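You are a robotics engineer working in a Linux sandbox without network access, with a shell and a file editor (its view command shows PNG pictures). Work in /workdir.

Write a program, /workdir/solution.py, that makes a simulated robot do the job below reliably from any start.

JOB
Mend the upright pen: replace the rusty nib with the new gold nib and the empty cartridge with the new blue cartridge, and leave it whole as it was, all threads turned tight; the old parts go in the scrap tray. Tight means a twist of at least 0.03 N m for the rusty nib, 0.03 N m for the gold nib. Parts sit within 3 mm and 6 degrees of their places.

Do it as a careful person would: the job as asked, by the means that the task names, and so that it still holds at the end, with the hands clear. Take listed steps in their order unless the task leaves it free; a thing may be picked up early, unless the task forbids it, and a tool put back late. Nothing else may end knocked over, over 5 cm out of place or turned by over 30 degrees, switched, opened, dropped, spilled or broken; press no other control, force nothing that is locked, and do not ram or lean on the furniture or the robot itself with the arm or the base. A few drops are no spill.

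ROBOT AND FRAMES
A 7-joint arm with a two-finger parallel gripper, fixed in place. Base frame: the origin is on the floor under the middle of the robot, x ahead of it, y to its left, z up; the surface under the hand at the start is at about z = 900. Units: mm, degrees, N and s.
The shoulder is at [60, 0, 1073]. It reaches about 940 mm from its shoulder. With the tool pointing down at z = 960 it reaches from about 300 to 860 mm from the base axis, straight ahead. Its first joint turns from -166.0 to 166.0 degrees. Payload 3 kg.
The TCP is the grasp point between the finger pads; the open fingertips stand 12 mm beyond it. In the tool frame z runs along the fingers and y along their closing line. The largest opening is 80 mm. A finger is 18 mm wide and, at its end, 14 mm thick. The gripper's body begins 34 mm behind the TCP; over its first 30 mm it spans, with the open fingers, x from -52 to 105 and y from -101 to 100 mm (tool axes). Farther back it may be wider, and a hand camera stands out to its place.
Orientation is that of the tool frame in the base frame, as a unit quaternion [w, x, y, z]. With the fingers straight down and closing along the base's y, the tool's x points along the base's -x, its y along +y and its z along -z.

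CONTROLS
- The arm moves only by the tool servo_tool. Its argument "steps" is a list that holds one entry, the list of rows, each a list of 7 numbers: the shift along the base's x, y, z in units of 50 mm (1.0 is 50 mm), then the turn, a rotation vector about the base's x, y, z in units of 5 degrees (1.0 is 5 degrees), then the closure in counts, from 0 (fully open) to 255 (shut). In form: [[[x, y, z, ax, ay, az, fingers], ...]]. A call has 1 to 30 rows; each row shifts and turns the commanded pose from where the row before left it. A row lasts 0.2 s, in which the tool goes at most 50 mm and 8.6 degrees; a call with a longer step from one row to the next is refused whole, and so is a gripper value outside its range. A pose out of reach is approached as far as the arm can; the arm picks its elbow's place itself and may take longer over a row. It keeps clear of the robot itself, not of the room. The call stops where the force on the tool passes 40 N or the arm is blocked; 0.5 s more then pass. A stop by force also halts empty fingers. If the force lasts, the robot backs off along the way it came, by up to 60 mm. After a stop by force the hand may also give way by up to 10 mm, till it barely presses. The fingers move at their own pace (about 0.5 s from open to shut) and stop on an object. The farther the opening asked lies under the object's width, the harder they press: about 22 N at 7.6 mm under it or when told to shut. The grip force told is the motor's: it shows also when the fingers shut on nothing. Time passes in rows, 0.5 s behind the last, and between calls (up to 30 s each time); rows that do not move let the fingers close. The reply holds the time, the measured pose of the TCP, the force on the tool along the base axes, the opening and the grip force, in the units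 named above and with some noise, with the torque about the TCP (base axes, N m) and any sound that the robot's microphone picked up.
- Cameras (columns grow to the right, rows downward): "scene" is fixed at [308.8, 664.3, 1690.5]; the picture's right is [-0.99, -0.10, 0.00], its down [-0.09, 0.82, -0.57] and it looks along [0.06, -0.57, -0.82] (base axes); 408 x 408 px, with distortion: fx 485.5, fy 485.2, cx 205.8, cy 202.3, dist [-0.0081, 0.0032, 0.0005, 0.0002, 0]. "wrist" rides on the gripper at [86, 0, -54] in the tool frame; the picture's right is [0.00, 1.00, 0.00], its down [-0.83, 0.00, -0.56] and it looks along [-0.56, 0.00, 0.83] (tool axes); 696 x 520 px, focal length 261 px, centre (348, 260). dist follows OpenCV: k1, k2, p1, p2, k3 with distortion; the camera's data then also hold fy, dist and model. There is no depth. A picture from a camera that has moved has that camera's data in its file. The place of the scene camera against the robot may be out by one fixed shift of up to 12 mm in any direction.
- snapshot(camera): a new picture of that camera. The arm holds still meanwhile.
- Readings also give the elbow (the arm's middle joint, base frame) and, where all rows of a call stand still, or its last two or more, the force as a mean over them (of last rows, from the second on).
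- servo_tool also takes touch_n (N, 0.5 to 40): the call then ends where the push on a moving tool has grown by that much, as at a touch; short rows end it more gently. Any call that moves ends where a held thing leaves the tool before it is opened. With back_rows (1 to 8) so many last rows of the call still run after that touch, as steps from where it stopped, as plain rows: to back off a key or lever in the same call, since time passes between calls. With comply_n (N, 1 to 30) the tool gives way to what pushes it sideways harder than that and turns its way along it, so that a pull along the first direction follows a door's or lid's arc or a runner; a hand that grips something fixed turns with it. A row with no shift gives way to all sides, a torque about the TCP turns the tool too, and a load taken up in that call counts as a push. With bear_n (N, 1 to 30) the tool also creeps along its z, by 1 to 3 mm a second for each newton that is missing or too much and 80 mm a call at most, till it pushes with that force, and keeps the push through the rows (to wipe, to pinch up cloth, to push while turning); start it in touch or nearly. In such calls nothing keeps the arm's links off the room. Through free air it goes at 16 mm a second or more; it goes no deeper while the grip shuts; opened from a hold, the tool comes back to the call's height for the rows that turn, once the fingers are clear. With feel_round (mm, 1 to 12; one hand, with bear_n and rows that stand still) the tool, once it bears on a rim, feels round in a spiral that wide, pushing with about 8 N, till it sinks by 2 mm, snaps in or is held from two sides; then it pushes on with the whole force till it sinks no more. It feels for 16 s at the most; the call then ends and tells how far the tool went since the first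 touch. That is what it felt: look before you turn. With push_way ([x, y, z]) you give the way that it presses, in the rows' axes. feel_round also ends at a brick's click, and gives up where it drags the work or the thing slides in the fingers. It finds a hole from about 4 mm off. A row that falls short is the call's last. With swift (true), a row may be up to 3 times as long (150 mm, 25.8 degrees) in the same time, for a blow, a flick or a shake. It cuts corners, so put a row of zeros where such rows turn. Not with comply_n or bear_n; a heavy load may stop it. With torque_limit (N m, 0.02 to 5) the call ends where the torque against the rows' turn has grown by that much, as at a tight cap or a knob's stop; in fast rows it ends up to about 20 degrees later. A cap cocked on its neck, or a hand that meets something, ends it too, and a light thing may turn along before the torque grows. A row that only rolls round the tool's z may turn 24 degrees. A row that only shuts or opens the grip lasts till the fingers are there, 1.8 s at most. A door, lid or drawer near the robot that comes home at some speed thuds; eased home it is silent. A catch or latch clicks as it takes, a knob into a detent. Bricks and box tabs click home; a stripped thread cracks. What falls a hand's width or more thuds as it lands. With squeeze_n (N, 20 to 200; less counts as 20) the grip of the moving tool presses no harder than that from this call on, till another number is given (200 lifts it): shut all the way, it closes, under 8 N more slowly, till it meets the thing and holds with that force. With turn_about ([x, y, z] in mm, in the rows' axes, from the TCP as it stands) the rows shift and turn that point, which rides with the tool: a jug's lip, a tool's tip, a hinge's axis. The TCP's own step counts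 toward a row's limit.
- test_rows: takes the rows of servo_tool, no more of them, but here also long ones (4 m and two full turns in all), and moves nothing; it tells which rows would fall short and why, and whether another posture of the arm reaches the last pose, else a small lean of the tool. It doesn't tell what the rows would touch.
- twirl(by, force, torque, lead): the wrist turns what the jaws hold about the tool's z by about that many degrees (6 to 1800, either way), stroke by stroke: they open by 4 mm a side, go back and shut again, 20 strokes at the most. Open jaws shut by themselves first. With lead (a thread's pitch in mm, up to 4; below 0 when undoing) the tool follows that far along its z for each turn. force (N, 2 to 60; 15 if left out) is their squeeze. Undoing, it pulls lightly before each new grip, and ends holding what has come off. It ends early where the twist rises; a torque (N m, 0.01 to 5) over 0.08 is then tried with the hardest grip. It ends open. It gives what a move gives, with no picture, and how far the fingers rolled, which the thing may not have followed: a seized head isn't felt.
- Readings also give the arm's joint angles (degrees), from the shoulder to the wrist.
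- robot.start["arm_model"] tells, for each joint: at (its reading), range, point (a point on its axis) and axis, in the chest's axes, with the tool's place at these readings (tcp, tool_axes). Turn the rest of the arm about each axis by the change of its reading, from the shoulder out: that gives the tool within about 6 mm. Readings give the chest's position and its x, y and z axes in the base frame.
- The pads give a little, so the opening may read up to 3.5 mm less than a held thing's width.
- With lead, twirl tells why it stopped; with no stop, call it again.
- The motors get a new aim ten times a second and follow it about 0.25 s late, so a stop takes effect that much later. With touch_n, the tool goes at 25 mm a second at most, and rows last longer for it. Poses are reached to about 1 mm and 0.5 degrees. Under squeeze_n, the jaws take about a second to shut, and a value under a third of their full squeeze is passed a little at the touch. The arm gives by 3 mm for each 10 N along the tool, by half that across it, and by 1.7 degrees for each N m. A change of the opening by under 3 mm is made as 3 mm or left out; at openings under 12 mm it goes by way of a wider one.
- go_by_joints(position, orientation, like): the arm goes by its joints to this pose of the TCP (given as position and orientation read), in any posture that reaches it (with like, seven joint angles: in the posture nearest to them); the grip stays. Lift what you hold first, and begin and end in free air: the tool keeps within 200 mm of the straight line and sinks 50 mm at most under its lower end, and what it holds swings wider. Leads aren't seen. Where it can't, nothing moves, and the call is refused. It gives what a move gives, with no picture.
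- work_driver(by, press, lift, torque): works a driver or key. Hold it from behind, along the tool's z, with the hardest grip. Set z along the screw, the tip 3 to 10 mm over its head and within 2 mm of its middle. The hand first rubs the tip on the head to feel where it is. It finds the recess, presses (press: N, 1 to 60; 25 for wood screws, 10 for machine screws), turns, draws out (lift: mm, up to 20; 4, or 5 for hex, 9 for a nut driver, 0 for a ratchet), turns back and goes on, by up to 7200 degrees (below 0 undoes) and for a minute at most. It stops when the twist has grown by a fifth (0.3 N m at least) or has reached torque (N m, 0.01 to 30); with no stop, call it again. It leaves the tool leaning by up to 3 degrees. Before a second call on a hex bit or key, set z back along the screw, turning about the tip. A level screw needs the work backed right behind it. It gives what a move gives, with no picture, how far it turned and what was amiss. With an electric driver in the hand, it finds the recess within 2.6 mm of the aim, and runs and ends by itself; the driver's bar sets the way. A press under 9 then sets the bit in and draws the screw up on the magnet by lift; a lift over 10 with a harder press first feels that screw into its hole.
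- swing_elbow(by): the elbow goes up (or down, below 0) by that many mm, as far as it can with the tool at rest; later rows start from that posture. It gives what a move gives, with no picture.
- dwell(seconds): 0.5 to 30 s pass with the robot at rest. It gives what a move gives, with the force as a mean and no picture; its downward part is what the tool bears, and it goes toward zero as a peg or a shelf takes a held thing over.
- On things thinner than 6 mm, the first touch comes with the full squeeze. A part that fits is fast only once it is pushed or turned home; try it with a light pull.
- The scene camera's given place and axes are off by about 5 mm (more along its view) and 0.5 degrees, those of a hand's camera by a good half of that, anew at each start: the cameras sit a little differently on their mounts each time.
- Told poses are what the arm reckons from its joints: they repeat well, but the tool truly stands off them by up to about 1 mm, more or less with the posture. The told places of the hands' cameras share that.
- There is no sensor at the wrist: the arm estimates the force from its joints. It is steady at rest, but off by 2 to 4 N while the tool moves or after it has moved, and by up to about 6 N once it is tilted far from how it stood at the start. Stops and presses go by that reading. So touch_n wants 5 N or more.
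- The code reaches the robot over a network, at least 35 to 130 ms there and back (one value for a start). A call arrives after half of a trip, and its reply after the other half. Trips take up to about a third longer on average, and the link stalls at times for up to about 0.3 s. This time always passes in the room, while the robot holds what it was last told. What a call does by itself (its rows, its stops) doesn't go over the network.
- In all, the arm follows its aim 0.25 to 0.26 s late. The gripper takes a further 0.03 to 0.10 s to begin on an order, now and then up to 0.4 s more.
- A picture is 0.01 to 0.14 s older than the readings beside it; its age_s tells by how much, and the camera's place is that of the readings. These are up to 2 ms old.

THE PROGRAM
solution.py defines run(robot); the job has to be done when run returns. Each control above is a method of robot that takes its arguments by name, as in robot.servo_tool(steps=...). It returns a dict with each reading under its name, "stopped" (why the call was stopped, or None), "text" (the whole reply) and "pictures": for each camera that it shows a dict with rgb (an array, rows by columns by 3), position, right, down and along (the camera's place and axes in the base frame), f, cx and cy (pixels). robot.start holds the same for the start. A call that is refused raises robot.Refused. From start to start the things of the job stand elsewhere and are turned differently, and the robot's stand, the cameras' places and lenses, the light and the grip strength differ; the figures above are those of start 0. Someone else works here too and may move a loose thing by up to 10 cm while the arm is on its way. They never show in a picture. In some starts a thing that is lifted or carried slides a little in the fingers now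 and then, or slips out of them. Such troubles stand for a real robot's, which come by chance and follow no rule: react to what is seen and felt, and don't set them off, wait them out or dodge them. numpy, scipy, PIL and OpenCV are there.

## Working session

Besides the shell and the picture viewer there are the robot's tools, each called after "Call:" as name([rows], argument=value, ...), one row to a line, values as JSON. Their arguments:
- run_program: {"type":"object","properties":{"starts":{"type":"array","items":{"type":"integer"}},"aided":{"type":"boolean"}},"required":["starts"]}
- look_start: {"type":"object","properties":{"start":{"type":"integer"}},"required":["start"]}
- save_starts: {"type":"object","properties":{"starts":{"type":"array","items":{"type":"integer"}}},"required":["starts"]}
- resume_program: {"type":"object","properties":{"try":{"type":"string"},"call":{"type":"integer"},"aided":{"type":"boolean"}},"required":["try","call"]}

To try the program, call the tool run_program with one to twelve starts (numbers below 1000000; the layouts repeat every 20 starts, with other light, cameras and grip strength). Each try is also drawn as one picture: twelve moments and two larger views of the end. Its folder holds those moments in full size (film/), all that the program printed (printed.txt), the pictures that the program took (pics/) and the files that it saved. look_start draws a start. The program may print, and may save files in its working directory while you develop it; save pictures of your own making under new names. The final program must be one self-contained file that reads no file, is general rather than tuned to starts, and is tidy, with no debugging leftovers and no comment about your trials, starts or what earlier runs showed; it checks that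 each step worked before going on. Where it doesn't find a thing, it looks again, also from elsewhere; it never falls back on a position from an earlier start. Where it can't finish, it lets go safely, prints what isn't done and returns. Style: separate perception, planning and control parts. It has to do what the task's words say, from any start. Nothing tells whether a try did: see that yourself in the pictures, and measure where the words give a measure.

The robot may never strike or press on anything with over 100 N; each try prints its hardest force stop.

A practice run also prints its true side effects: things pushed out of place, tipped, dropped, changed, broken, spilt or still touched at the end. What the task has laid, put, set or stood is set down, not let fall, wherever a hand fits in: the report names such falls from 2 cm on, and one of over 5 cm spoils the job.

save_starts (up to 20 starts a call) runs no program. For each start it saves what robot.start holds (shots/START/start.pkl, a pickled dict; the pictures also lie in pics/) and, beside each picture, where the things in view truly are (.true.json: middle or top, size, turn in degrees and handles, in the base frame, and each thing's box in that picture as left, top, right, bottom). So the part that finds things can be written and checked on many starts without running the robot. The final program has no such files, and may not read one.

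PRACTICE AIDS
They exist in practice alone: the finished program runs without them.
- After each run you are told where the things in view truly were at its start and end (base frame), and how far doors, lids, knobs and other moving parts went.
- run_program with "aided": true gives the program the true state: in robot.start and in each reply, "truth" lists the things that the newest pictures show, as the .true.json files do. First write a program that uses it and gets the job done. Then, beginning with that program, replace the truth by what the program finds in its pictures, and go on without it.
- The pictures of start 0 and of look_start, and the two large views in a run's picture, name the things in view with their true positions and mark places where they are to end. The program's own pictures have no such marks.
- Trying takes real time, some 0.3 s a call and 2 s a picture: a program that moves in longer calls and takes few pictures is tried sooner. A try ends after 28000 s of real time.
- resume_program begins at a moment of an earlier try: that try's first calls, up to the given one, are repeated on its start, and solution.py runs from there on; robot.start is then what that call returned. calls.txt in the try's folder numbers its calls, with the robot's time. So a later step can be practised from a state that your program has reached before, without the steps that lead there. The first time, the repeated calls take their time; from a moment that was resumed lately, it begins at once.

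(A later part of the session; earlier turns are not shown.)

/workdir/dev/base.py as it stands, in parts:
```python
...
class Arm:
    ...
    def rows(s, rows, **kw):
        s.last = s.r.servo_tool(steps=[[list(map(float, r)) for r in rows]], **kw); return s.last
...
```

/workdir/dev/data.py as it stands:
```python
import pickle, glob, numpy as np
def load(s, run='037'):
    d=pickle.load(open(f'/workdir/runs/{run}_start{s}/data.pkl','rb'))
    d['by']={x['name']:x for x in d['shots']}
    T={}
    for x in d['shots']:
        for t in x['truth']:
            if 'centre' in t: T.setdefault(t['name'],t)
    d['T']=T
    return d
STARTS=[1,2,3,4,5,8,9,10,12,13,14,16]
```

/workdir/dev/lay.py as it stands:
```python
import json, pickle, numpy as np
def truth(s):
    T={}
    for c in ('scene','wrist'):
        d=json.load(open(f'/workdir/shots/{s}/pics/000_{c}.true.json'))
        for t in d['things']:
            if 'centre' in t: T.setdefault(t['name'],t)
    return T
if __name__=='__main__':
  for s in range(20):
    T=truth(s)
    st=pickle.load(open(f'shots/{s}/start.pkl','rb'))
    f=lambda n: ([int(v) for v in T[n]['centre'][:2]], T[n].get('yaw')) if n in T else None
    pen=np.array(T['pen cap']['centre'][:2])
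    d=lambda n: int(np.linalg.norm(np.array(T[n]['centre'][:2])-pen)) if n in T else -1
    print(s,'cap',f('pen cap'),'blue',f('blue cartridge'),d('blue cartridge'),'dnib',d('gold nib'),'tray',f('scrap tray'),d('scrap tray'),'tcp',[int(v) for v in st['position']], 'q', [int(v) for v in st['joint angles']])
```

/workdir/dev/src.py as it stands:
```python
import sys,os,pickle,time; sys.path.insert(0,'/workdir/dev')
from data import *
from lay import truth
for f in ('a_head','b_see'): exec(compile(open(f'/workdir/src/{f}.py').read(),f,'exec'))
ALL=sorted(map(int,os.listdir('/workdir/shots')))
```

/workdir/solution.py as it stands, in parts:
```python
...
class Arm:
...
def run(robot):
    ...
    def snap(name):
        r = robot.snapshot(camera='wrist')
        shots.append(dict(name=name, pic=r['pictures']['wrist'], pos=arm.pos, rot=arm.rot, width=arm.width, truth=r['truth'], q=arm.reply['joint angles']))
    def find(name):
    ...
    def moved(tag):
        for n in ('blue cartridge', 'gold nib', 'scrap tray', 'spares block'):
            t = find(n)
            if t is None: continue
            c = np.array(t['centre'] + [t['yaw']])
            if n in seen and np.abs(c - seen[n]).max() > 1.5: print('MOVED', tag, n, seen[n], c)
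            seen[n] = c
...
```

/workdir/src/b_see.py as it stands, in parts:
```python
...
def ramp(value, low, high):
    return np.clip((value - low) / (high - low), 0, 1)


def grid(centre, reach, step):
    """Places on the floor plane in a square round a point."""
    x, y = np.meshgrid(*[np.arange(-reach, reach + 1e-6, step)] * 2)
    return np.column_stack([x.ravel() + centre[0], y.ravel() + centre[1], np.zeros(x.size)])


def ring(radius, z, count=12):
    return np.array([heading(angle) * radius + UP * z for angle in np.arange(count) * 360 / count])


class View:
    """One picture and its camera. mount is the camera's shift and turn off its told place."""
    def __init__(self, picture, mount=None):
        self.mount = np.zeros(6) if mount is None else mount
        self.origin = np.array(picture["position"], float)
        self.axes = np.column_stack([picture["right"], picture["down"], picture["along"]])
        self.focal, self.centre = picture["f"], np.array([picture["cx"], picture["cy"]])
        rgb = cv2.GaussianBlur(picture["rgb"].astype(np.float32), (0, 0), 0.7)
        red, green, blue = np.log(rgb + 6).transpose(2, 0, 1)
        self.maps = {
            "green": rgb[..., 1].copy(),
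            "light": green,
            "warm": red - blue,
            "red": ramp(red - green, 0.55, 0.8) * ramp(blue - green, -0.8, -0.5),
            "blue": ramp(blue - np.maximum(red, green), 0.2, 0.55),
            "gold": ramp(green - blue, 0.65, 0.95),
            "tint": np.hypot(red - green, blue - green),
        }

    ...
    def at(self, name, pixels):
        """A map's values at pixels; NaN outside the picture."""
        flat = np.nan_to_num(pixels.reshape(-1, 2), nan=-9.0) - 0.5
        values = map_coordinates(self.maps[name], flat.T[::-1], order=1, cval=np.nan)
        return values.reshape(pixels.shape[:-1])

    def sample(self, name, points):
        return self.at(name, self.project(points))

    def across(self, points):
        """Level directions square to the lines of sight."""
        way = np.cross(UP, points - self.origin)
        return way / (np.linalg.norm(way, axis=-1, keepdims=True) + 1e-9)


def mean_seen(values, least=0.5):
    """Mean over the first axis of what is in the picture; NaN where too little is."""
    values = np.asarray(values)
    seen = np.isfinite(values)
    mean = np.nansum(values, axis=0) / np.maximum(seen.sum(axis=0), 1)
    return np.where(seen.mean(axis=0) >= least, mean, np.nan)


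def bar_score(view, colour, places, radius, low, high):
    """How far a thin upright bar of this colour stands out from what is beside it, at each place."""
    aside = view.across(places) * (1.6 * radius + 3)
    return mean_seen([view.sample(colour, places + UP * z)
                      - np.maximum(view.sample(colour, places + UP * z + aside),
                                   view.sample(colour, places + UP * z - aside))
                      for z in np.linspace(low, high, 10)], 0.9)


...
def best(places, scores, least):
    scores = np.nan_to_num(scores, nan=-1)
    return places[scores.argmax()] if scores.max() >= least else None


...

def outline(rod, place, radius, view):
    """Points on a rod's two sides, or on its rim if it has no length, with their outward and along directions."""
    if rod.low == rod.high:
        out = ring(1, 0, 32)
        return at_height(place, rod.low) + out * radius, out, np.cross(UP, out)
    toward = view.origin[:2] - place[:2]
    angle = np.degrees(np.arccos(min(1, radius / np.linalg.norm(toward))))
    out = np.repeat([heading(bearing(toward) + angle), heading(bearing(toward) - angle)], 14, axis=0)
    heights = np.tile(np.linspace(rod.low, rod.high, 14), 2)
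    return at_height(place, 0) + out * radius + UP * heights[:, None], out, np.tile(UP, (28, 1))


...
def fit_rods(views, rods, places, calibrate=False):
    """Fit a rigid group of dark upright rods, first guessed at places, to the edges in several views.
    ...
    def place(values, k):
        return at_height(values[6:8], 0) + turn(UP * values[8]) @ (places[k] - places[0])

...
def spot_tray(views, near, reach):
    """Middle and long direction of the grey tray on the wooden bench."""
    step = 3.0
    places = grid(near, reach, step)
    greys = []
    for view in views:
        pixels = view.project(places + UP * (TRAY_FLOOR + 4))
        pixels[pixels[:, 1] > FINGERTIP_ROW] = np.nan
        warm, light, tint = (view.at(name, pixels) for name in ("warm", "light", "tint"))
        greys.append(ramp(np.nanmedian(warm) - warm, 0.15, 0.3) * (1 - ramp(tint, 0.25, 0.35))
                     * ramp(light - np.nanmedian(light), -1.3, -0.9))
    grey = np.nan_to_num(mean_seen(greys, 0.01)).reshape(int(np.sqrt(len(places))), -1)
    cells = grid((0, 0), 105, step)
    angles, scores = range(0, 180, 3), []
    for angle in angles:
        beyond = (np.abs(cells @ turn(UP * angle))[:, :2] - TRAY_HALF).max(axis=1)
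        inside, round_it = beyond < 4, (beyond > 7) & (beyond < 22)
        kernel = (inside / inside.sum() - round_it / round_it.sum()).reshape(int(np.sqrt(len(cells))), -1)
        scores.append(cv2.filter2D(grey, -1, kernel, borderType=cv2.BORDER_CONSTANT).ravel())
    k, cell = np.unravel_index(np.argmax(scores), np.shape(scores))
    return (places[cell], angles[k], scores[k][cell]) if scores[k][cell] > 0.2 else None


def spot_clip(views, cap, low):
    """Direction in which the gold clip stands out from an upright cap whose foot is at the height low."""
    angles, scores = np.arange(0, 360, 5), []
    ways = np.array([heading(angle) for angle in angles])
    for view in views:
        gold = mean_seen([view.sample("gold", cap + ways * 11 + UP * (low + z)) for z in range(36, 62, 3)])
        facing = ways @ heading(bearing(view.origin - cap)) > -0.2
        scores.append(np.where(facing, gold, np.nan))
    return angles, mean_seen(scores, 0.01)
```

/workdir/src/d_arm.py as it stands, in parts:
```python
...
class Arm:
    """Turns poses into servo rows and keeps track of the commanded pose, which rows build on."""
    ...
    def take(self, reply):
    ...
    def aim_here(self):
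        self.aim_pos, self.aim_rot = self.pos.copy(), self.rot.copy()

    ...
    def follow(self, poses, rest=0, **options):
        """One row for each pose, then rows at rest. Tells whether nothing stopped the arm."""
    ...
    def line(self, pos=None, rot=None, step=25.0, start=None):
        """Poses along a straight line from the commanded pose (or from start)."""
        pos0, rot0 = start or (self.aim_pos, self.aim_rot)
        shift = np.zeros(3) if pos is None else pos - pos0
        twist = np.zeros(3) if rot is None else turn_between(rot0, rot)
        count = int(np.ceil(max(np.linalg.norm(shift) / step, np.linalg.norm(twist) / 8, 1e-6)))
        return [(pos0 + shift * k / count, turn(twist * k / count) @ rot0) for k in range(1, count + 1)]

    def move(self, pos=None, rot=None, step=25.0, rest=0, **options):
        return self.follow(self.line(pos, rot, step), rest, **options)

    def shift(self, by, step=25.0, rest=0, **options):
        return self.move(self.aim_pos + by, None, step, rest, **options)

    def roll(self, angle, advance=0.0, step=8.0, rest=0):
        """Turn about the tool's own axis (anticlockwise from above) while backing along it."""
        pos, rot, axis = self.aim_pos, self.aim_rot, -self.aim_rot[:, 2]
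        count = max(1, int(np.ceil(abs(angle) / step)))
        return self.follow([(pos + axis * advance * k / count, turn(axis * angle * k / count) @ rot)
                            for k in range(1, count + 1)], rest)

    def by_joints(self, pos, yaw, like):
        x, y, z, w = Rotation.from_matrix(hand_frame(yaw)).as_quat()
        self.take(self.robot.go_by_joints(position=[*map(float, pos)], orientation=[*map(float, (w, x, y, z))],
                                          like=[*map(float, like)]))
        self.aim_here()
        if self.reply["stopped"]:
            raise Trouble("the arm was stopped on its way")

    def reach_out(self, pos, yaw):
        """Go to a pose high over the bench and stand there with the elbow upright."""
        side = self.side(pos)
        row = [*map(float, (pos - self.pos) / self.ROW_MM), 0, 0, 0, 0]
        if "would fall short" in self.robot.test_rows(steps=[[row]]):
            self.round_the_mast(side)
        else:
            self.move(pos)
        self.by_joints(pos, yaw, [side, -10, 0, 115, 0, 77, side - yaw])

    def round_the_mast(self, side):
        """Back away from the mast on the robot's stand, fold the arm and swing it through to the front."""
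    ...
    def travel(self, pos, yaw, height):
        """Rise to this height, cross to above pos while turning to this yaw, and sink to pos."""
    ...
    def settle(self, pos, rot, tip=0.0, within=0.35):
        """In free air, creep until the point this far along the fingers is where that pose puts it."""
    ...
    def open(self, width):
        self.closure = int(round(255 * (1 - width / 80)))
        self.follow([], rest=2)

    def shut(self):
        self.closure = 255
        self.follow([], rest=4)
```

```bash
cd /workdir && cat > src/a_head.py <<'E'
"""Mend the upright pen: new cartridge and gold nib in, the old ones into the scrap tray.

Units are mm, degrees, N and N m. Positions are in the robot's base frame unless a name says "tool".
The barrel stands loosely in its stand, so whenever a part has to be pulled or turned against it,
the hand leans the pen until the barrel binds in the stand's bore.
"""
from dataclasses import dataclass

import cv2
import numpy as np
from scipy.ndimage import map_coordinates
from scipy.optimize import least_squares
from scipy.spatial.transform import Rotation


class Trouble(Exception):
    """A step of the job could not be done."""


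# ---------------------------------------------------------------------------------------------
# Sizes of the things
# ---------------------------------------------------------------------------------------------

@dataclass(frozen=True)
class Rod:
    """A stretch of an upright round thing as the camera sees it; with no length, the rim of a hole."""
    colour: str
    radius: float
    low: float
    high: float


@dataclass(frozen=True)
class Part:
    """A part of the pen. It is gripped at hang above its foot; home is the foot's height in the pen."""
    name: str
    colour: str
    width: float
    length: float
    hang: float
    home: float


BENCH = 900.0
STAND_TOP = BLOCK_TOP = BENCH + 30
PIVOT = BENCH + 21                      # the pen leans about this height in the stand's bore
MOUTH = BENCH + 80                      # top of the barrel
TRAY_FLOOR, TRAY_RIM = BENCH + 4, BENCH + 18
TRAY_HALF = np.array([61.0, 46.0])
THREAD_TURN = 1080.0                    # from the nib's first catch to its seat

CAP = Part("cap", "red", 17, 74, 60, MOUTH)
OLD_NIB = Part("rusty nib", "dark", 12, 65, 33.5, BENCH + 75)
NEW_NIB = Part("gold nib", "dark", 12, 65, 34.5, BENCH + 75)
OLD_CARTRIDGE = Part("empty cartridge", "pale", 7, 72, 68.5, BENCH + 26)
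NEW_CARTRIDGE = Part("blue cartridge", "blue", 7, 72, 68, BENCH + 26)

CAPPED_PEN = Rod("red", 8.5, MOUTH + 8, MOUTH + 62)
BARREL = Rod("red", 7.1, STAND_TOP + 6, STAND_TOP + 32)


@dataclass(frozen=True)
class Seat:
    """A hole in the spares block, this far along it, and how it looks with and without its part."""
    along: float
    floor: float
    filled: Rod
    empty: Rod


SEATS = {
    CAP: Seat(45, BENCH + 6, Rod("red", 8.5, BLOCK_TOP + 6, BLOCK_TOP + 42), Rod("dark", 9.4, BLOCK_TOP, BLOCK_TOP)),
    NEW_CARTRIDGE: Seat(0, BENCH + 5, Rod("blue", 3.3, BLOCK_TOP + 6, BLOCK_TOP + 38),
                        Rod("dark", 4.3, BLOCK_TOP, BLOCK_TOP)),
    NEW_NIB: Seat(-45, BENCH + 25, Rod("dark", 6, BLOCK_TOP + 5, BLOCK_TOP + 20), Rod("dark", 5, BLOCK_TOP, BLOCK_TOP)),
}

FINGERTIP = 12.3                        # beyond the TCP
FINGERTIP_ROW = 315                     # the hand shows below this row of the wrist camera's picture


# ---------------------------------------------------------------------------------------------
# Geometry
# ---------------------------------------------------------------------------------------------

UP = np.array([0.0, 0.0, 1.0])


def turn(vector):
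    """Rotation matrix of a rotation vector in degrees."""
    return Rotation.from_rotvec(np.asarray(vector, float), degrees=True).as_matrix()


def turn_between(first, second):
    """Rotation vector in degrees, about the base axes, that takes one orientation to another."""
    return Rotation.from_matrix(second @ first.T).as_rotvec(degrees=True)


def heading(angle):
    """Level unit vector at this angle from the base's x."""
    return np.array([np.cos(np.radians(angle)), np.sin(np.radians(angle)), 0.0])


def bearing(vector):
    """Angle of a vector's level part from the base's x."""
    return float(np.degrees(np.arctan2(vector[1], vector[0])))


def wrapped(angle, period=360.0):
    return (angle + period / 2) % period - period / 2


def at_height(point, z):
    return np.array([point[0], point[1], z], float)


def apart(first, second):
    """Level distance."""
    return np.linalg.norm((first - second)[..., :2], axis=-1)


def hand_frame(yaw, pitch=0.0):
    """Tool axes with the fingers down, pitched about the closing line so that the camera rises."""
    return turn(UP * yaw) @ turn([0, pitch, 0]) @ np.diag([-1.0, 1.0, -1.0])
E
python3 - <<'E'
s=open('/workdir/src/b_see.py').read()
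a=s.index("def bar_score"); b=s.index("def outline")
s=s[:a]+'''def rod_score(view, rod, places):
    """How well a rod or a hole stands out from what is beside it, at each place; 1 at best."""
    if rod.low == rod.high:
        inside, beside = (mean_seen(view.sample(rod.colour, places + ring(radius, rod.low, 8)[:, None]), 1)
                          for radius in (rod.radius / 2, rod.radius + 4))
        return np.clip(inside - beside, -1, 1)
    aside = view.across(places) * (1.6 * rod.radius + 3)
    axis = places + UP * np.linspace(rod.low, rod.high, 8)[:, None, None]
    beside = np.maximum(view.sample(rod.colour, axis + aside), view.sample(rod.colour, axis - aside))
    return mean_seen(np.clip(view.sample(rod.colour, axis) - beside, -1, 1), 0.9)


def spot_pen(views, near, reach):
    """The capped pen: a red bar that rises from a dark stand."""
    places = grid(near, reach, min(4, reach / 20))
    whole = Rod("red", 8, STAND_TOP + 4, CAP.home + CAP.length - 2)
    scores = np.nan_to_num(mean_seen([rod_score(view, whole, places) for view in views]))
    places, scores = places[scores > 0.3], scores[scores > 0.3]
    stand, bench = (mean_seen([mean_seen(view.sample("dark", places + points[:, None])) for view in views])
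                    for points in (ring(24, STAND_TOP), ring(75, BENCH)))
    scores = np.nan_to_num(scores * ramp(stand - bench, 0.1, 0.5))
    return places[scores.argmax()] if np.any(scores > 0.3) else None


def spot_block(views, looks, near, reach, pen):
    """Middle and direction of the spares block, from the view that shows its row of seats best.

    looks pairs each seat's distance along the block with the rod that shows there.
    """
    step, found, least = 2.0, None, 0.5
    places = grid(near, reach, step)
    size = int(np.sqrt(len(places)))
    for view in views:
        maps = [np.nan_to_num(rod_score(view, rod, places) * (apart(places, pen) > 40)).reshape(size, size)
                for _, rod in looks]
        for angle in range(0, 360, 3):
            shifts = [np.rint(-heading(angle)[1::-1] * along / step).astype(int) for along, _ in looks]
            scores = np.mean([np.roll(scores, shift, (0, 1)) for scores, shift in zip(maps, shifts)], axis=0)
            if scores.max() > least:
                found, least = (places[scores.argmax()], heading(angle)), scores.max()
    return found


'''+s[b:]
s=s.replace('''            "light": green,
''','''            "dark": -green,
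''')
s=s.replace('''        warm, light, tint = (view.at(name, pixels) for name in ("warm", "light", "tint"))''','''        warm, dark, tint = (view.at(name, pixels) for name in ("warm", "dark", "tint"))''')
s=s.replace("* ramp(light - np.nanmedian(light), -1.3, -0.9))","* (1 - ramp(dark - np.nanmedian(dark), 0.9, 1.3)))")
s=s.replace("return (places[cell], angles[k], scores[k][cell]) if scores[k][cell] > 0.2 else None","return (places[cell], angles[k]) if scores[k][cell] > 0.6 else None")
a=s.index("def spot_clip")
s=s[:a]+'''def spot_clip(views, cap, foot):
    """Direction in which the gold clip stands out from an upright cap whose foot is at this height."""
    ways = ring(1, 0, 72)
    scores = []
    for view in views:
        gold = mean_seen([view.sample("gold", cap + ways * 11 + UP * (foot + z)) for z in range(36, 62, 3)])
        scores.append(np.where(ways @ heading(bearing(view.origin - cap)) > -0.2, gold, np.nan))
    scores = np.nan_to_num(mean_seen(scores, 0.01))
    return bearing(scores ** 4 @ ways) if scores.max() > 0.3 else None


def band_height(view, pen, axis=UP):
    """Height at which the barrel's red gives way to its gold band, with the pen leaning along axis."""
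    heights = np.arange(STAND_TOP + 12, MOUTH + 40, 0.25)
    front = at_height(pen, PIVOT) + axis * (heights - PIVOT)[:, None] + heading(bearing(view.origin - pen)) * 6.5
    red = mean_seen([view.sample("red", front + view.across(front) * aside) for aside in (-3, -1.5, 0, 1.5, 3)])
    red = np.nan_to_num(red) > 0.5
    ends = np.flatnonzero(red[:-4] & ~red[1:-3] & ~red[4:])
    return heights[ends[0]] if len(ends) else np.inf
'''
open('/workdir/src/b_see.py','w').write(s)
E
cat > src/c_plan.py <<'E'


# ---------------------------------------------------------------------------------------------
# Planning
# ---------------------------------------------------------------------------------------------

YAW_RANGE = (-108, 198)                 # of the hand, from the direction in which the arm points
LAY_PITCH = 45.0


def post(place, radius, top):
    """Rows of x, y, z, radius: balls that fill an upright obstacle."""
    return np.array([[place[0], place[1], z, radius] for z in np.arange(top - radius / 2, BENCH, -6.0)])


def clearance(pos, rot, opening, balls):
    """Least distance between the hand and the obstacles."""
    reach = opening / 2
    boxes = np.array([[[-10, -reach - 15, -12], [10, reach + 15, FINGERTIP]],
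                      [[-13, -reach - 26, -34], [13, reach + 26, -12]],
                      [[-52, -101, -130], [105, 101, -34]],
                      [[-75, -110, -300], [105, 110, -130]]])
    local = ((balls[:, :3] - pos) @ rot)[:, None]
    outside = np.maximum(np.maximum(boxes[:, 0] - local, local - boxes[:, 1]), 0)
    return float((np.linalg.norm(outside, axis=2) - balls[:, 3:]).min())


def yaw_choices(side):
    return side + np.arange(YAW_RANGE[0], YAW_RANGE[1] + 1, 3.0)


def choose_yaw(pos, side, opening, balls, wish, clip=None):
    """The yaw nearest to wish that leaves the hand room at pos, and keeps the pads off a cap's clip."""
    def cost(yaw):
        room = clearance(pos, hand_frame(yaw), opening, balls)
        on_clip = 0 if clip is None else max(0, abs(wrapped(yaw - clip, 180)) - 25)
        return 3 * max(0, 14 - room) + 30 * max(0, 4 - room) + 2 * on_clip + abs(yaw - wish) / 30

    yaw = min(yaw_choices(side), key=cost)
    if clearance(pos, hand_frame(yaw), opening, balls) <= 0:
        raise Trouble("the hand has no room where it has to work")
    return yaw


def laying_arc(part, hang, middle, yaw):
    """TCP places from where the slanting part's foot meets the tray's floor to where it nearly lies."""
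    foot = at_height(middle, TRAY_FLOOR + part.width / 2) - heading(yaw) * part.length / 2
    flattest = np.degrees(np.arcsin(min(26 / hang, np.sin(np.radians(LAY_PITCH)))))
    slopes = np.radians(np.linspace(90 - LAY_PITCH, flattest, 8))
    return [foot + hang * (heading(yaw) * np.cos(slope) + UP * np.sin(slope)) for slope in slopes]


def laying_plans(part, hang, tray, aside, side, balls):
    """Yaws and arcs that lay a part into the tray, this far from its middle, the best first.

    The wrist leans out the way that the yaw points, so yaws toward the far side of the bench come last.
    """
    middle, angle = tray
    plans = []
    for yaw in side + np.arange(YAW_RANGE[0], YAW_RANGE[1] + 1, 9.0):
        arc = laying_arc(part, hang, middle + heading(angle) * aside, yaw)
        ends = middle + heading(angle) * aside + np.outer([-1, 1], heading(yaw)) * (part.length / 2 + part.width)
        inside = (TRAY_HALF - np.abs((ends - middle) @ turn(UP * angle))[:, :2]).min()
        room = min(clearance(pos, hand_frame(yaw, LAY_PITCH), part.width + 14, balls) for pos in (arc[0], arc[-1]))
        if inside > 0 and room > 8:
            outward = max(0, np.cos(np.radians(yaw - side)))
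            plans.append((max(0, 25 - room) + max(0, 8 - inside) + 12 * outward, yaw, arc))
    return [plan[1:] for plan in sorted(plans, key=lambda plan: plan[0])]
E
cat > /tmp/t.py <<'E'
exec(open('/workdir/dev/src.py').read())
np.set_printoptions(precision=2,suppress=True,linewidth=200)
looks=[(s.along, s.empty if p is CAP else s.filled) for p,s in SEATS.items()]
for s in STARTS:
    d=load(s); T=d['T']; t0=time.time(); m=np.zeros(6)
    pen=np.array(T['pen barrel']['centre']); b=np.array(T['blue cartridge']['centre'])
    V=[View(d['by']['pen%d'%k]['pic'],m) for k in range(4)]
    p=spot_pen(V,pen+[6,-5,0],25)
    P,h=fit_rods(V,[CAPPED_PEN,BARREL],[p,p],True); p=P[0]
    print(s,'clip %.0f'%wrapped(spot_clip(V,p,980)-T['pen cap']['yaw']+90),'band',[band_height(v,p).item() for v in V],end=' ')
    r=spot_block(V,looks,pen,260,p); print('blk',(r[0]-b)[:2],'%.0f'%wrapped(bearing(r[1])-T['blue cartridge']['yaw']),'%.1f'%(time.time()-t0))
E
python3 /tmp/t.py
```

```text
1 clip -1 band [969.75, 970.25, 970.75, 971.5] blk [3. 4.] -0 2.2
2 clip 1 band [968.5, 968.75, 968.0, 968.0] blk [-1.  0.] 2 2.4
3 clip -4 band [965.75, 966.25, 965.5, 965.5] blk [-3. -3.] 2 2.1
4 clip -4 band [968.75, 968.75, 968.5, 968.0] blk [-5. -6.] 5 2.1
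5 clip -4 band [969.75, 969.75, 969.5, 969.0] blk [ 1. -4.] -3 2.5
8 clip -5 band [968.25, 968.75, 968.75, 968.0] blk [ 2. -1.] 1 2.1
9 clip -4 band [972.0, 971.75, 970.5, 971.0] blk [3. 0.] 4 2.4
10 clip 0 band [965.75, 965.0, 964.75, 965.5] blk [ 5. -1.] -4 2.2
12 clip -2 band [974.5, 974.0, 974.25, 973.5] blk [-1.  3.] 2 2.3
13 clip -3 band [961.75, 961.75, 961.25, 960.75] blk [ 9. -6.] -3 2.3
14 clip -5 band [966.25, 966.75, 966.5, 966.0] blk [ 3. -5.] 0 2.1
16 clip 1 band [968.5, 968.25, 967.5, 967.5] blk [5. 2.] -4 2.3
```

```bash
cd /workdir && python3 - <<'E'
s=open('src/d_arm.py').read()
a=s.index("    def roll"); b=s.index("    def by_joints")
s=s[:a]+'''    def roll(self, angle, advance=0.0, step=15.0):
        """Turn about the tool's own axis (anticlockwise from above) while backing along it."""
        pos, rot, axis = self.aim_pos, self.aim_rot, -self.aim_rot[:, 2]
        count = max(1, int(np.ceil(abs(angle) / step)))
        return self.follow([(pos + axis * advance * k / count, turn(axis * angle * k / count) @ rot)
                            for k in range(1, count + 1)])

    def twirl(self, angle, torque):
        """Tighten what the jaws hold, and let go. Tells whether the twist rose to this torque."""
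        self.take(self.robot.twirl(by=angle, force=60, torque=torque, lead=1.0))
        self.aim_here()
        self.closure = int(round(255 * (1 - self.width / 80)))
        return "rose to the torque" in str(self.reply["stopped"])

'''+s[b:]
open('src/d_arm.py','w').write(s)
E
cat > src/e_job.py <<'E'


# ---------------------------------------------------------------------------------------------
# Control: the job
# ---------------------------------------------------------------------------------------------

class Job:
    """The steps of the repair, and what is known about where things stand."""

    STROKE = 240.0

    def __init__(self, robot):
        self.robot, self.arm = robot, Arm(robot)
        self.mount = np.zeros(6)
        self.pen = self.block = self.tray = self.clip = None
        self.pen_top = CAP.home + CAP.length
        self.seated = {NEW_CARTRIDGE, NEW_NIB}
        self.held, self.hang = None, 0.0

    # ---- what stands where ----

    def seat(self, part):
        middle, way = self.block
        return middle + way * SEATS[part].along

    def seat_look(self, part):
        return SEATS[part].filled if part in self.seated else SEATS[part].empty

    def obstacles(self, but=None):
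        """Everything that stands up from the bench, except what stands at the place but."""
        posts = [(self.pen, 9, self.pen_top)]
        posts += [(self.pen + spoke, 10, STAND_TOP - 4) for spoke in ring(34, 0, 10)]
        posts += [(self.seat(part), part.width / 2 + 2, SEATS[part].floor + part.length) for part in self.seated]
        middle, way = self.block
        posts += [(middle + way * along + np.cross(UP, way) * aside, 9, BLOCK_TOP - 4)
                  for along in range(-58, 59, 14) for aside in (-15, 15)]
        return np.vstack([post(*entry) for entry in posts if but is None or apart(entry[0], but) > 8])

    @property
    def cruise(self):
        """Height at which the hand and what it holds pass over everything."""
        tallest = max(self.pen_top, SEATS[NEW_NIB].floor + NEW_NIB.length)
        return max(BENCH + 165, tallest + (self.hang + 25 if self.held else FINGERTIP + 16))

    # ---- looking ----

    def look(self):
        return View(self.robot.snapshot(camera="wrist")["pictures"]["wrist"], self.mount)

    def look_from(self, place, yaws, higher=0.0):
        views = []
        for yaw in yaws:
            self.arm.travel(at_height(place, self.cruise + higher), yaw, self.cruise)
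            views.append(self.look())
        return views

    def look_round(self, place, higher=0.0):
        """Views from above a place from four sides."""
        yaws = self.arm.side(place) + np.array([-90, 0, 90, 180])
        return self.look_from(place, yaws if self.arm.yaw < yaws.mean() else yaws[::-1], higher)

    def look_twice(self, place, yaw):
        """Views from above a place from two sides, the last at this yaw."""
        firsts = [first for first in (yaw - 80, yaw + 80) if YAW_RANGE[0] < first - self.arm.side(place) < YAW_RANGE[1]]
        return self.look_from(place, [min(firsts, key=lambda first: abs(first - self.arm.yaw)), yaw])

    def find_pen(self):
        """Get a rough place on which two pictures agree, then measure the pen from above."""
        arm = self.arm
        hint = spot_pen([View(self.robot.start["pictures"]["scene"])], arm.shoulder, 850)
        guesses = [] if hint is None else [hint]
        for side in [arm.side(guess) for guess in guesses] + [50, 75, 25, 0, -25, -50, -75]:
            arm.reach_out(at_height(arm.shoulder + heading(side) * 350, BENCH + 330), side)
            pen = spot_pen([self.look()], arm.pos, 450)
            if pen is None:
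                continue
            if any(apart(pen, guess) < 45 for guess in guesses):
                views = self.look_round(pen)
                pen = spot_pen(views, pen, 30)
                if pen is not None:
                    (self.pen, _), share = fit_rods(views, [CAPPED_PEN, BARREL], [pen, pen], calibrate=True)
                    self.clip = spot_clip(views, self.pen, CAP.home)
                    if share > 0.5 and self.clip is not None:
                        return views
            else:
                guesses.append(pen)
        raise Trouble("the pen was not found")

    def find_block(self, views, near):
        """Find the spares block in these views or else from higher up, and measure it from above."""
        looks = [(SEATS[part].along, self.seat_look(part)) for part in SEATS]
        for higher in (90, 170, None):
            self.block = spot_block(views, looks, near, 330, self.pen)
            if self.block:
                views = self.look_round(self.block[0])
                self.block = spot_block(views, looks, self.block[0], 80, self.pen)
            if self.block:
                places, share = fit_rods(views, [self.seat_look(part) for part in SEATS],
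                                         [self.seat(part) for part in SEATS], calibrate=True)
                self.block = places[1], heading(bearing(places[0] - places[1]))
                if share > 0.5:
                    return
            if higher:
                views = self.look_round(near, higher)
        raise Trouble("the spares block was not found")

    def find_tray(self, views, near):
        """Find the tray in these views or else from higher up."""
        for higher in (90, 170, None):
            self.tray = spot_tray(views, near, 330)
            if self.tray:
                return
            if higher:
                views = self.look_round(near, higher)
        raise Trouble("the scrap tray was not found")

    def measure_tray(self):
        """From right above, since it may have been moved."""
        for _ in range(3):
            middle = self.tray[0]
            side = self.arm.side(middle)
            self.find_tray(self.look_from(middle, [np.clip(self.arm.yaw, side - 90, side + 180)]), middle)
            if apart(self.tray[0], middle) < 20:
                return
        raise Trouble("the scrap tray does not stay where it was seen")

    def measure_seat(self, part, clip=None):
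        """Place of a seat in the block, or of the part in it, the yaw to work there at, and the views."""
        for _ in range(3):
            place = self.seat(part)
            yaw = choose_yaw(at_height(place, SEATS[part].floor + part.hang), self.arm.side(place), part.width + 14,
                             self.obstacles(but=place), self.arm.yaw, clip)
            views = self.look_twice(place, yaw)
            (found,), share = fit_rods(views, [self.seat_look(part)], [place])
            if share > 0.6 and apart(found, place) < 4:
                return found, yaw, views
            self.find_block(views, place)
        raise Trouble(f"the place of the {part.name} in the spares block was not found")

    def measure_barrel(self, yaw):
        """The barrel has some play in the stand, so it is measured anew before anything is fitted to it."""
        for look in (lambda: self.look_twice(self.pen, yaw), lambda: self.look_round(self.pen)):
            (found,), share = fit_rods(look(), [BARREL], [self.pen])
            if share > 0.5 and apart(found, self.pen) < 4:
                self.pen = found
                return
        raise Trouble("the barrel does not stand in its stand")

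    # ---- handling ----

    def holds(self, part):
        return -2.5 < self.arm.width - part.width < 1.8

    def grip(self, part, pos, yaw):
        """Come down round a standing part and shut the fingers. Tells whether they hold it."""
        arm = self.arm
        arm.open(part.width + 14)
        over = at_height(pos, pos[2] - part.hang + part.length + FINGERTIP + 10)
        arm.travel(over, yaw, self.cruise if apart(arm.pos, pos) > 5 else over[2])
        if arm.move(pos, step=5, touch_n=10):
            arm.settle(pos, hand_frame(yaw))
            arm.shut()
            if self.holds(part):
                return True
            arm.open(part.width + 14)
        arm.move(over)
        return False

    def lift(self, part):
        """Carry the gripped part straight up, clear of everything."""
        self.held, self.hang = part, part.hang
        self.arm.move(at_height(self.arm.aim_pos, self.cruise), step=12)
        if not self.holds(part):
            raise Trouble(f"the {part.name} slipped out of the fingers")

    def release(self, part):
        self.arm.open(part.width + 14)
        self.held = None

    def lean(self, force, angle, limit):
        """Tip the gripped pen along the closing line, from this angle on, until it binds with this force."""
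        arm = self.arm
        pivot, pos, rot, way = at_height(self.pen, PIVOT), arm.aim_pos, arm.aim_rot, arm.aim_rot[:, 1]
        unloaded = arm.force @ way
        while True:
            tip = turn(np.cross(UP, way) * angle)
            arm.move(pivot + tip @ (pos - pivot), tip @ rot, step=3, rest=2)
            if unloaded - arm.force @ way >= force or angle >= limit:
                return angle
            angle += 0.75

    def straighten(self):
        """Undo a lean."""
        height = PIVOT + np.linalg.norm(self.arm.aim_pos - at_height(self.pen, PIVOT))
        self.arm.move(at_height(self.pen, height), hand_frame(self.arm.yaw), step=3)

    def band(self):
        """Height of the barrel's band; a leaning hand tips the barrel about half as far as itself."""
        return band_height(self.look(), self.pen, (UP - self.arm.aim_rot[:, 2]) / 2)

    def regrip(self, part, angle, height):
        """Let go of a part in the pen, roll back by this angle and grip it again."""
        arm = self.arm
        yaw = arm.yaw + angle
        arm.open(part.width + 14)
        arm.roll(angle, step=22)
        arm.settle(at_height(self.pen, height), hand_frame(yaw))
        arm.shut()
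        if not self.holds(part):
            raise Trouble(f"the {part.name} could not be gripped again")

    def lower_into(self, place, yaw, rim, depth):
        """Lower the held part's foot past a rim by this depth; where it lands on the rim, try beside."""
        arm, rot = self.arm, hand_frame(yaw)
        start = rim + self.hang + 8
        arm.travel(at_height(place, start + 10), yaw, self.cruise if apart(arm.pos, place) > 5 else start + 10)
        for x, y in [(0, 0), (1, 0), (-1, 0), (0, 1), (0, -1), (2, 0), (-2, 0), (3.2, 0), (-3.2, 0)]:
            aim = place + rot[:, 0] * x + rot[:, 1] * y
            arm.settle(at_height(aim, start), rot, self.hang)
            goal = rim + self.hang - depth
            arm.move(at_height(arm.aim_pos, goal), step=2, touch_n=7)
            if arm.pos[2] < goal + depth / 3:
                return
            start = arm.pos[2] + 4
            arm.move(at_height(arm.aim_pos, start))
        raise Trouble(f"the {self.held.name} does not go in")

    def push_down(self, height, force, step=1.5):
        """Sink until the push has grown to this force, expected with the TCP at this height."""
        self.arm.move(at_height(self.arm.aim_pos, height - 8 - 0.3 * force), step=step, touch_n=force)

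    def press_home(self, part):
        """Press the released part's top with the shut fingertips; their height tells whether it is home."""
        arm, height = self.arm, part.home + part.length + FINGERTIP
        arm.move(at_height(self.pen, height + 22))
        arm.shut()
        for force in (20, 30):
            arm.settle(at_height(self.pen, height + 12), arm.aim_rot)
            self.push_down(height, force)
            proud = arm.pos[2] - height
            arm.move(at_height(self.pen, height + 12))
            if abs(proud) < 2:
                return
        raise Trouble(f"the {part.name} stands {proud:.1f} mm off its seat")

    def pull_off(self, part, yaw, force, limit, stages):
        """Pull a push-fitted part off the barrel, which the lean holds back."""
        arm, pos = self.arm, at_height(self.pen, part.home + part.hang)
        for attempt in range(4):
            if not self.grip(part, pos, yaw):
                pos = pos + UP * (arm.width > part.width)
                continue
            self.lean(force + 4 * attempt, 4, limit + attempt)
            start, axis, band = arm.aim_pos, -arm.aim_rot[:, 2], self.band()
            if all(arm.move(start + axis * length, step=4) and self.band() < band + 4 for length in stages):
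                self.straighten()
                if self.holds(part):
                    return
            else:
                arm.move(start, step=2, touch_n=30)
                self.straighten()
        raise Trouble(f"the {part.name} does not come off")

    def take_from_block(self, part, clip=None):
        """Lift a part out of its seat; returns the hand's yaw."""
        for _ in range(3):
            place, yaw, _ = self.measure_seat(part, clip)
            if self.grip(part, at_height(place, SEATS[part].floor + part.hang), yaw):
                self.seated.remove(part)
                self.lift(part)
                return yaw
        raise Trouble(f"the {part.name} could not be taken from the spares block")

    def scrap(self, aside):
        """Lay the held part into the tray, this far from its middle."""
        arm, part = self.arm, self.held
        self.measure_tray()
        side = arm.side(self.tray[0])
        for yaw, arc in laying_plans(part, self.hang, self.tray, aside, side, self.obstacles()):
            over, rot = at_height(arc[0], self.cruise), hand_frame(yaw, LAY_PITCH)
            if arm.can_reach(yaw, [(over, hand_frame(yaw)), (over, rot), (arc[0], rot), (arc[-1], rot)]):
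                break
        else:
            raise Trouble("the hand has no room at the scrap tray")
        arm.travel(over, yaw, self.cruise)
        arm.move(over, rot)
        arm.move(arc[0] + UP * 20, step=15)
        arm.follow(arm.line(arc[0], step=4) + [(pos, rot) for pos in arc[1:]], touch_n=15)
        if not self.holds(part) or arm.pos[2] > arc[0][2] + 12:
            raise Trouble(f"the {part.name} did not get into the tray")
        self.release(part)
        arm.move(at_height(arm.aim_pos, self.cruise), step=15)
        arm.move(None, hand_frame(yaw))

    # ---- the steps ----

    def survey(self):
        views = self.find_pen()
        self.find_block(views, self.pen)
        self.find_tray(views, self.pen)

    def take_cap_off(self):
        arm = self.arm
        yaw = choose_yaw(at_height(self.pen, CAP.home + CAP.hang), arm.side(self.pen), 31,
                         self.obstacles(but=self.pen), arm.yaw, self.clip)
        self.pull_off(CAP, yaw, 11, 7.5, [14])
        self.pen_top = OLD_NIB.home + OLD_NIB.length
        self.lift(CAP)
        hole, parked_yaw, _ = self.measure_seat(CAP)
        self.lower_into(hole, parked_yaw, BLOCK_TOP, 16)
        self.push_down(SEATS[CAP].floor + self.hang, 6)
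        self.release(CAP)
        self.seated.add(CAP)

    def unscrew_old_nib(self):
        arm, height = self.arm, OLD_NIB.home + OLD_NIB.hang
        yaw = arm.side(self.pen) - 75
        self.measure_barrel(yaw)
        if not any(self.grip(OLD_NIB, at_height(self.pen, height), yaw) for _ in range(2)):
            raise Trouble("the rusty nib could not be gripped")
        band, angle = self.band(), 4
        for stroke in range(1, 16):
            angle = self.lean(7 if stroke < 7 else 12, angle, 8 if stroke < 7 else 10)
            arm.roll(self.STROKE, self.STROKE / 360)
            if stroke * self.STROKE > THREAD_TURN:
                arm.shift(-arm.aim_rot[:, 2] * 4, step=2)
                self.straighten()
                arm.shift(UP * 8, step=4)
                if self.band() < band + 4 and self.holds(OLD_NIB):
                    self.pen_top = OLD_CARTRIDGE.home + OLD_CARTRIDGE.length
                    self.lift(OLD_NIB)
                    return self.scrap(20)
                arm.shift(-UP * 12, step=2, touch_n=8)
            else:
                self.straighten()
            self.regrip(OLD_NIB, -self.STROKE, height + min(stroke * self.STROKE, THREAD_TURN) / 360)
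        raise Trouble("the rusty nib does not come off")

    def pull_old_cartridge(self):
        yaw = np.clip(self.arm.yaw, *(self.arm.side(self.pen) + np.array([-90, 180])))
        self.measure_barrel(yaw)
        self.pull_off(OLD_CARTRIDGE, yaw, 7, 8.5, [10, 30, 58])
        self.pen_top = MOUTH
        self.lift(OLD_CARTRIDGE)
        self.scrap(-20)

    def fit_new_cartridge(self):
        yaw = self.take_from_block(NEW_CARTRIDGE)
        yaw = np.clip(yaw, *(self.arm.side(self.pen) + np.array([-90, 180])))
        self.measure_barrel(yaw)
        self.lower_into(self.pen, yaw, MOUTH, 7)
        self.push_down(NEW_CARTRIDGE.home + self.hang, 26, step=2.5)
        self.release(NEW_CARTRIDGE)
        self.pen_top = NEW_CARTRIDGE.home + NEW_CARTRIDGE.length
        self.press_home(NEW_CARTRIDGE)

    def screw_new_nib(self):
        arm, height = self.arm, NEW_NIB.home + NEW_NIB.hang
        self.take_from_block(NEW_NIB)
        yaw = arm.side(self.pen) + 165
        self.measure_barrel(yaw)
        self.lower_into(self.pen, yaw, self.pen_top, 15)
        self.push_down(height + 3, 5, step=1)
        self.held, self.pen_top = None, NEW_NIB.home + NEW_NIB.length + 3
        angle, strokes = 4, int(THREAD_TURN // self.STROKE)
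        for stroke in range(1, strokes + 1):
            angle = self.lean(3, angle, 6)
            arm.roll(-self.STROKE, -self.STROKE / 360)
            self.straighten()
            self.regrip(NEW_NIB, self.STROKE, height + (THREAD_TURN - stroke * self.STROKE) / 360)
        for attempt in range(8):
            angle = self.lean(6 + attempt, angle, min(10, 8 + attempt / 2))
            tight = arm.twirl(200, 0.055)
            self.straighten()
            if tight:
                self.pen_top = NEW_NIB.home + NEW_NIB.length
                return
            self.regrip(NEW_NIB, yaw - arm.yaw, height)
        raise Trouble("the gold nib does not get tight")

    def put_cap_on(self):
        arm = self.arm
        place, _, views = self.measure_seat(CAP)
        clip = spot_clip(views + self.look_round(place), place, SEATS[CAP].floor)
        yaw = self.take_from_block(CAP, clip) + self.clip - clip
        yaw = min(yaw_choices(arm.side(self.pen)), key=lambda choice: abs(wrapped(choice - yaw)))
        self.measure_barrel(yaw)
        self.lower_into(self.pen, yaw, self.pen_top, 48)
        self.push_down(CAP.home + self.hang, 26)
        self.release(CAP)
        self.pen_top = CAP.home + CAP.length
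        self.press_home(CAP)

    def stand_clear(self):
        self.arm.move(at_height(self.arm.aim_pos, max(self.arm.aim_pos[2], self.cruise + 70)))


def run(robot):
    job = Job(robot)
    steps = [("finding the things", job.survey),
             ("taking the cap off", job.take_cap_off),
             ("scrapping the rusty nib", job.unscrew_old_nib),
             ("scrapping the empty cartridge", job.pull_old_cartridge),
             ("fitting the blue cartridge", job.fit_new_cartridge),
             ("screwing the gold nib tight", job.screw_new_nib),
             ("putting the cap on", job.put_cap_on)]
    for done, (_, step) in enumerate(steps):
        try:
            step()
        except (Trouble, robot.Refused) as trouble:
            print(f"Stopped: {trouble}. Not done: {', '.join(name for name, _ in steps[done:])}.")
            break
    else:
        print("The pen is mended.")
    job.stand_clear()
E
python3 - <<'E'
s=open('/workdir/src/d_arm.py').read()
s=s.replace('''    def by_joints(''','''    def can_reach(self, yaw, poses):
        """Whether the arm could turn to this yaw on its way to the first pose and go on through the others."""
        rows, (pos, rot) = [], (self.aim_pos, self.aim_rot)
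        for k, (next_pos, next_rot) in enumerate(poses):
            twist = turn_between(rot, next_rot) if k else UP * (yaw - self.yaw)
            rows.append([*map(float, (next_pos - pos) / self.ROW_MM), *map(float, twist / self.ROW_DEG), self.closure])
            pos, rot = next_pos, next_rot
        return "would fall short" not in self.robot.test_rows(steps=[rows])

    def by_joints(''')
s=s.replace('''        row = [*map(float, (pos - self.pos) / self.ROW_MM), 0, 0, 0, 0]
        if "would fall short" in self.robot.test_rows(steps=[[row]]):
            self.round_the_mast(side)
        else:
            self.move(pos)
''','''        if self.can_reach(self.yaw, [(pos, self.aim_rot)]):
            self.move(pos)
        else:
            self.round_the_mast(side)
''')
open('/workdir/src/d_arm.py','w').write(s)
E
cat > dev/trace.py <<'E'


# ======== development tracing (never part of the final program) ========
import pickle, traceback
_run = run
LOG = open('trace.txt', 'w')
SHOTS = []
NAMES = ('pen cap', 'pen barrel', 'rusty nib', 'empty cartridge', 'gold nib', 'blue cartridge', 'spares block', 'scrap tray')
def log(*a):
    print(*a, file=LOG); LOG.flush()
def fmt(v):
    if isinstance(v, Part): return v.name
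    if isinstance(v, np.ndarray): return str(np.round(v, 1).tolist()) if v.size <= 6 else 'arr'
    if isinstance(v, (float, np.floating)): return '%.2f' % v
    if isinstance(v, (list, tuple)): return '[' + ','.join(fmt(x) for x in v[:6]) + ']'
    if isinstance(v, (View, Rod)): return type(v).__name__[0]
    return str(v)
def run(robot):
    state = dict(n=0, depth=0, last={}, job=None)
    class R:
        Refused = robot.Refused
        start = robot.start
        def __getattr__(s, k):
            f = getattr(robot, k)
            def g(**kw):
                r = f(**kw); state['n'] += k != 'test_rows'
                pad = '  ' * state['depth'] + '#%d ' % state['n']
                if k == 'snapshot':
                    j = state['job']; ch = []
                    for t in r.get('truth', []):
                        if t['name'] in NAMES and 'centre' in t:
                            d = ([int(c) for c in t['centre']], t.get('yaw'), t.get('tilt'))
                            if state['last'].get(t['name']) != d: ch.append('%s %s y%s t%s' % (t['name'], *d)); state['last'][t['name']] = d
                    log(pad + 'snap', fmt(j.arm.pos), '; '.join(ch))
                    SHOTS.append(dict(n=state['n'], pic={a: b for a, b in list(r['pictures'].values())[0].items() if a != 'rgb'}, truth=r.get('truth'), pos=j.arm.pos, rot=j.arm.rot, width=j.arm.width, mount=j.mount.copy(), held=j.held and j.held.name, hang=j.hang, pen=j.pen))
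                elif k == 'test_rows':
                    if 'would' in r['text']: log(pad + 'test', r['text'][:110])
                else:
                    extra = [l for l in r['text'].split('\n') if not l.startswith(('t:', 'position', 'orientation', 'wrist_', 'width', 'grip_f', 'joint', 'elbow', 'chest', 'mean', 'stops so'))]
                    log(pad + k[:5], 't', r['t'], r['position'], 'F', r.get('mean force', r['wrist_force']), 'w', r['width'], *[e[:130] for e in extra])
                return r
            return g
    def wrap(owner, name):
        f = getattr(owner, name) if isinstance(owner, type) else owner[name]
        def g(*a, **kw):
            if owner is Job: state['job'] = a[0]
            log('  ' * state['depth'] + '>', name, *[fmt(x) for x in a[owner is Job:]][:6]) if owner is Job and name not in ('band',) else None
            state['depth'] += 1
            try: r = f(*a, **kw)
            finally: state['depth'] -= 1
            if r is not None or owner is not Job: log('  ' * state['depth'] + '<', name, fmt(r))
            return r
        setattr(owner, name, g) if isinstance(owner, type) else owner.__setitem__(name, g)
    for n, f in list(vars(Job).items()):
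        if callable(f) and n not in ('__init__', 'seat', 'seat_look', 'obstacles', 'look', 'look_from', 'look_round', 'look_twice', 'holds'): wrap(Job, n)
    for n in [n for n in globals() if n.startswith('spot_')] + ['fit_rods', 'choose_yaw']: wrap(globals(), n)
    try: _run(R())
    except Exception: traceback.print_exc(limit=-3); traceback.print_exc(file=LOG)
    pickle.dump(SHOTS, open('shots.pkl', 'wb'))
E
cat > dev/build.sh <<'E'
#!/bin/sh
cd /workdir
cat src/a_head.py src/b_see.py src/c_plan.py src/d_arm.py src/e_job.py > solution.py
for f in "$@"; do cat dev/$f.py >> solution.py; done
python3 -m py_compile solution.py
E
chmod +x dev/build.sh; dev/build.sh trace
```

```text
(no output)
```

Call:
run_program(starts=[1], aided=true)

```text
start 1: the program ran to its end; ended at 180 s after 111 calls; force stops 0; side effects: pen nib old is still touched; picture: runs/038_start1/film.png
truly, at the start (base frame, mm): blue cartridge middle [373.0, 480.0, 941.0], turned -84.0 degrees; gold nib middle [368.0, 525.0, 957.0], turned -84.0 degrees; pen cap middle [419.0, 360.0, 1017.0], turned -90.0 degrees; scrap tray top [420.0, 210.0, 904.0], turned -90.0 degrees; hot foil press lever middle [793.0, 123.0, 1222.0], turned to -0.0 degrees (shut 0.0, open 65.0); padded envelope middle [575.0, -95.0, 903.0], turned -88.0 degrees; blank jotter middle [600.0, 65.0, 903.0], turned -91.0 degrees; scrap tray middle [420.0, 210.0, 909.0], turned -90.0 degrees; padded envelope middle [675.0, -95.0, 903.0], turned -87.0 degrees
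truly, at the end (base frame, mm): blue cartridge middle [373.0, 480.0, 941.0], turned -84.0 degrees; gold nib middle [368.0, 525.0, 957.0], turned -84.0 degrees; pen cap middle [377.0, 435.0, 955.0], turned -95.0 degrees; rusty nib middle [425.0, 235.0, 1135.0], turned 2.0 degrees; empty cartridge middle [420.0, 360.0, 962.0], turned -86.0 degrees; scrap tray top [420.0, 210.0, 904.0], turned -90.0 degrees; scrap tray middle [420.0, 210.0, 909.0], turned -90.0 degrees; pen barrel middle [420.0, 360.0, 943.0], turned -90.0 degrees; spares block middle [373.0, 480.0, 915.0], turned -84.0 degrees; blank jotter middle [600.0, 65.0, 903.0], turned -91.0 degrees; blank jotter middle [600.0, 445.0, 903.0], turned -94.0 degrees; hot foil press ram middle [805.0, 230.0, 1086.0], slid to -0.0 (shut 0.0, open 36.0); hot foil press lever middle [793.0, 123.0, 1222.0], turned to -0.0 degrees (shut 0.0, open 65.0); hot foil press die middle [805.0, 230.0, 969.0], slid to -0.0 (shut 0.0, open 18.0); blank jotter middle [600.0, 550.0, 903.0], turned -87.0 degrees; padded envelope middle [575.0, -95.0, 903.0], turned -88.0 degrees
truly, parts that move: hot foil press lever turns from 0 (shut) to 65 (open) degrees: -0 at the start, -0 to -0 on the way, -0 at the end; maker bench drawer one slides from 0 (shut) to 331 (open) mm: 0 at the start, 0 to 0 on the way, 0 at the end; hot foil press ram slides from 0 (shut) to 36 (open) mm: -0 at the start, -0 to -0 on the way, -0 at the end; hot foil press power switch turns from -45 (shut) to 45 (open) degrees: -45 at the start, -45 to -45 on the way, -45 at the end; hot foil press die slides from 0 (shut) to 18 (open) mm: -0 at the start, -0 to -0 on the way, -0 at the end; hot foil press table slides from 0 (shut) to 130 (open) mm: 0 at the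 start, 0 to 0 on the way, 0 at the end
Stopped: the rusty nib did not get into the tray. Not done: scrapping the rusty nib, scrapping the empty cartridge, fitting the blue cartridge, screwing the gold nib tight, putting the cap on.
```

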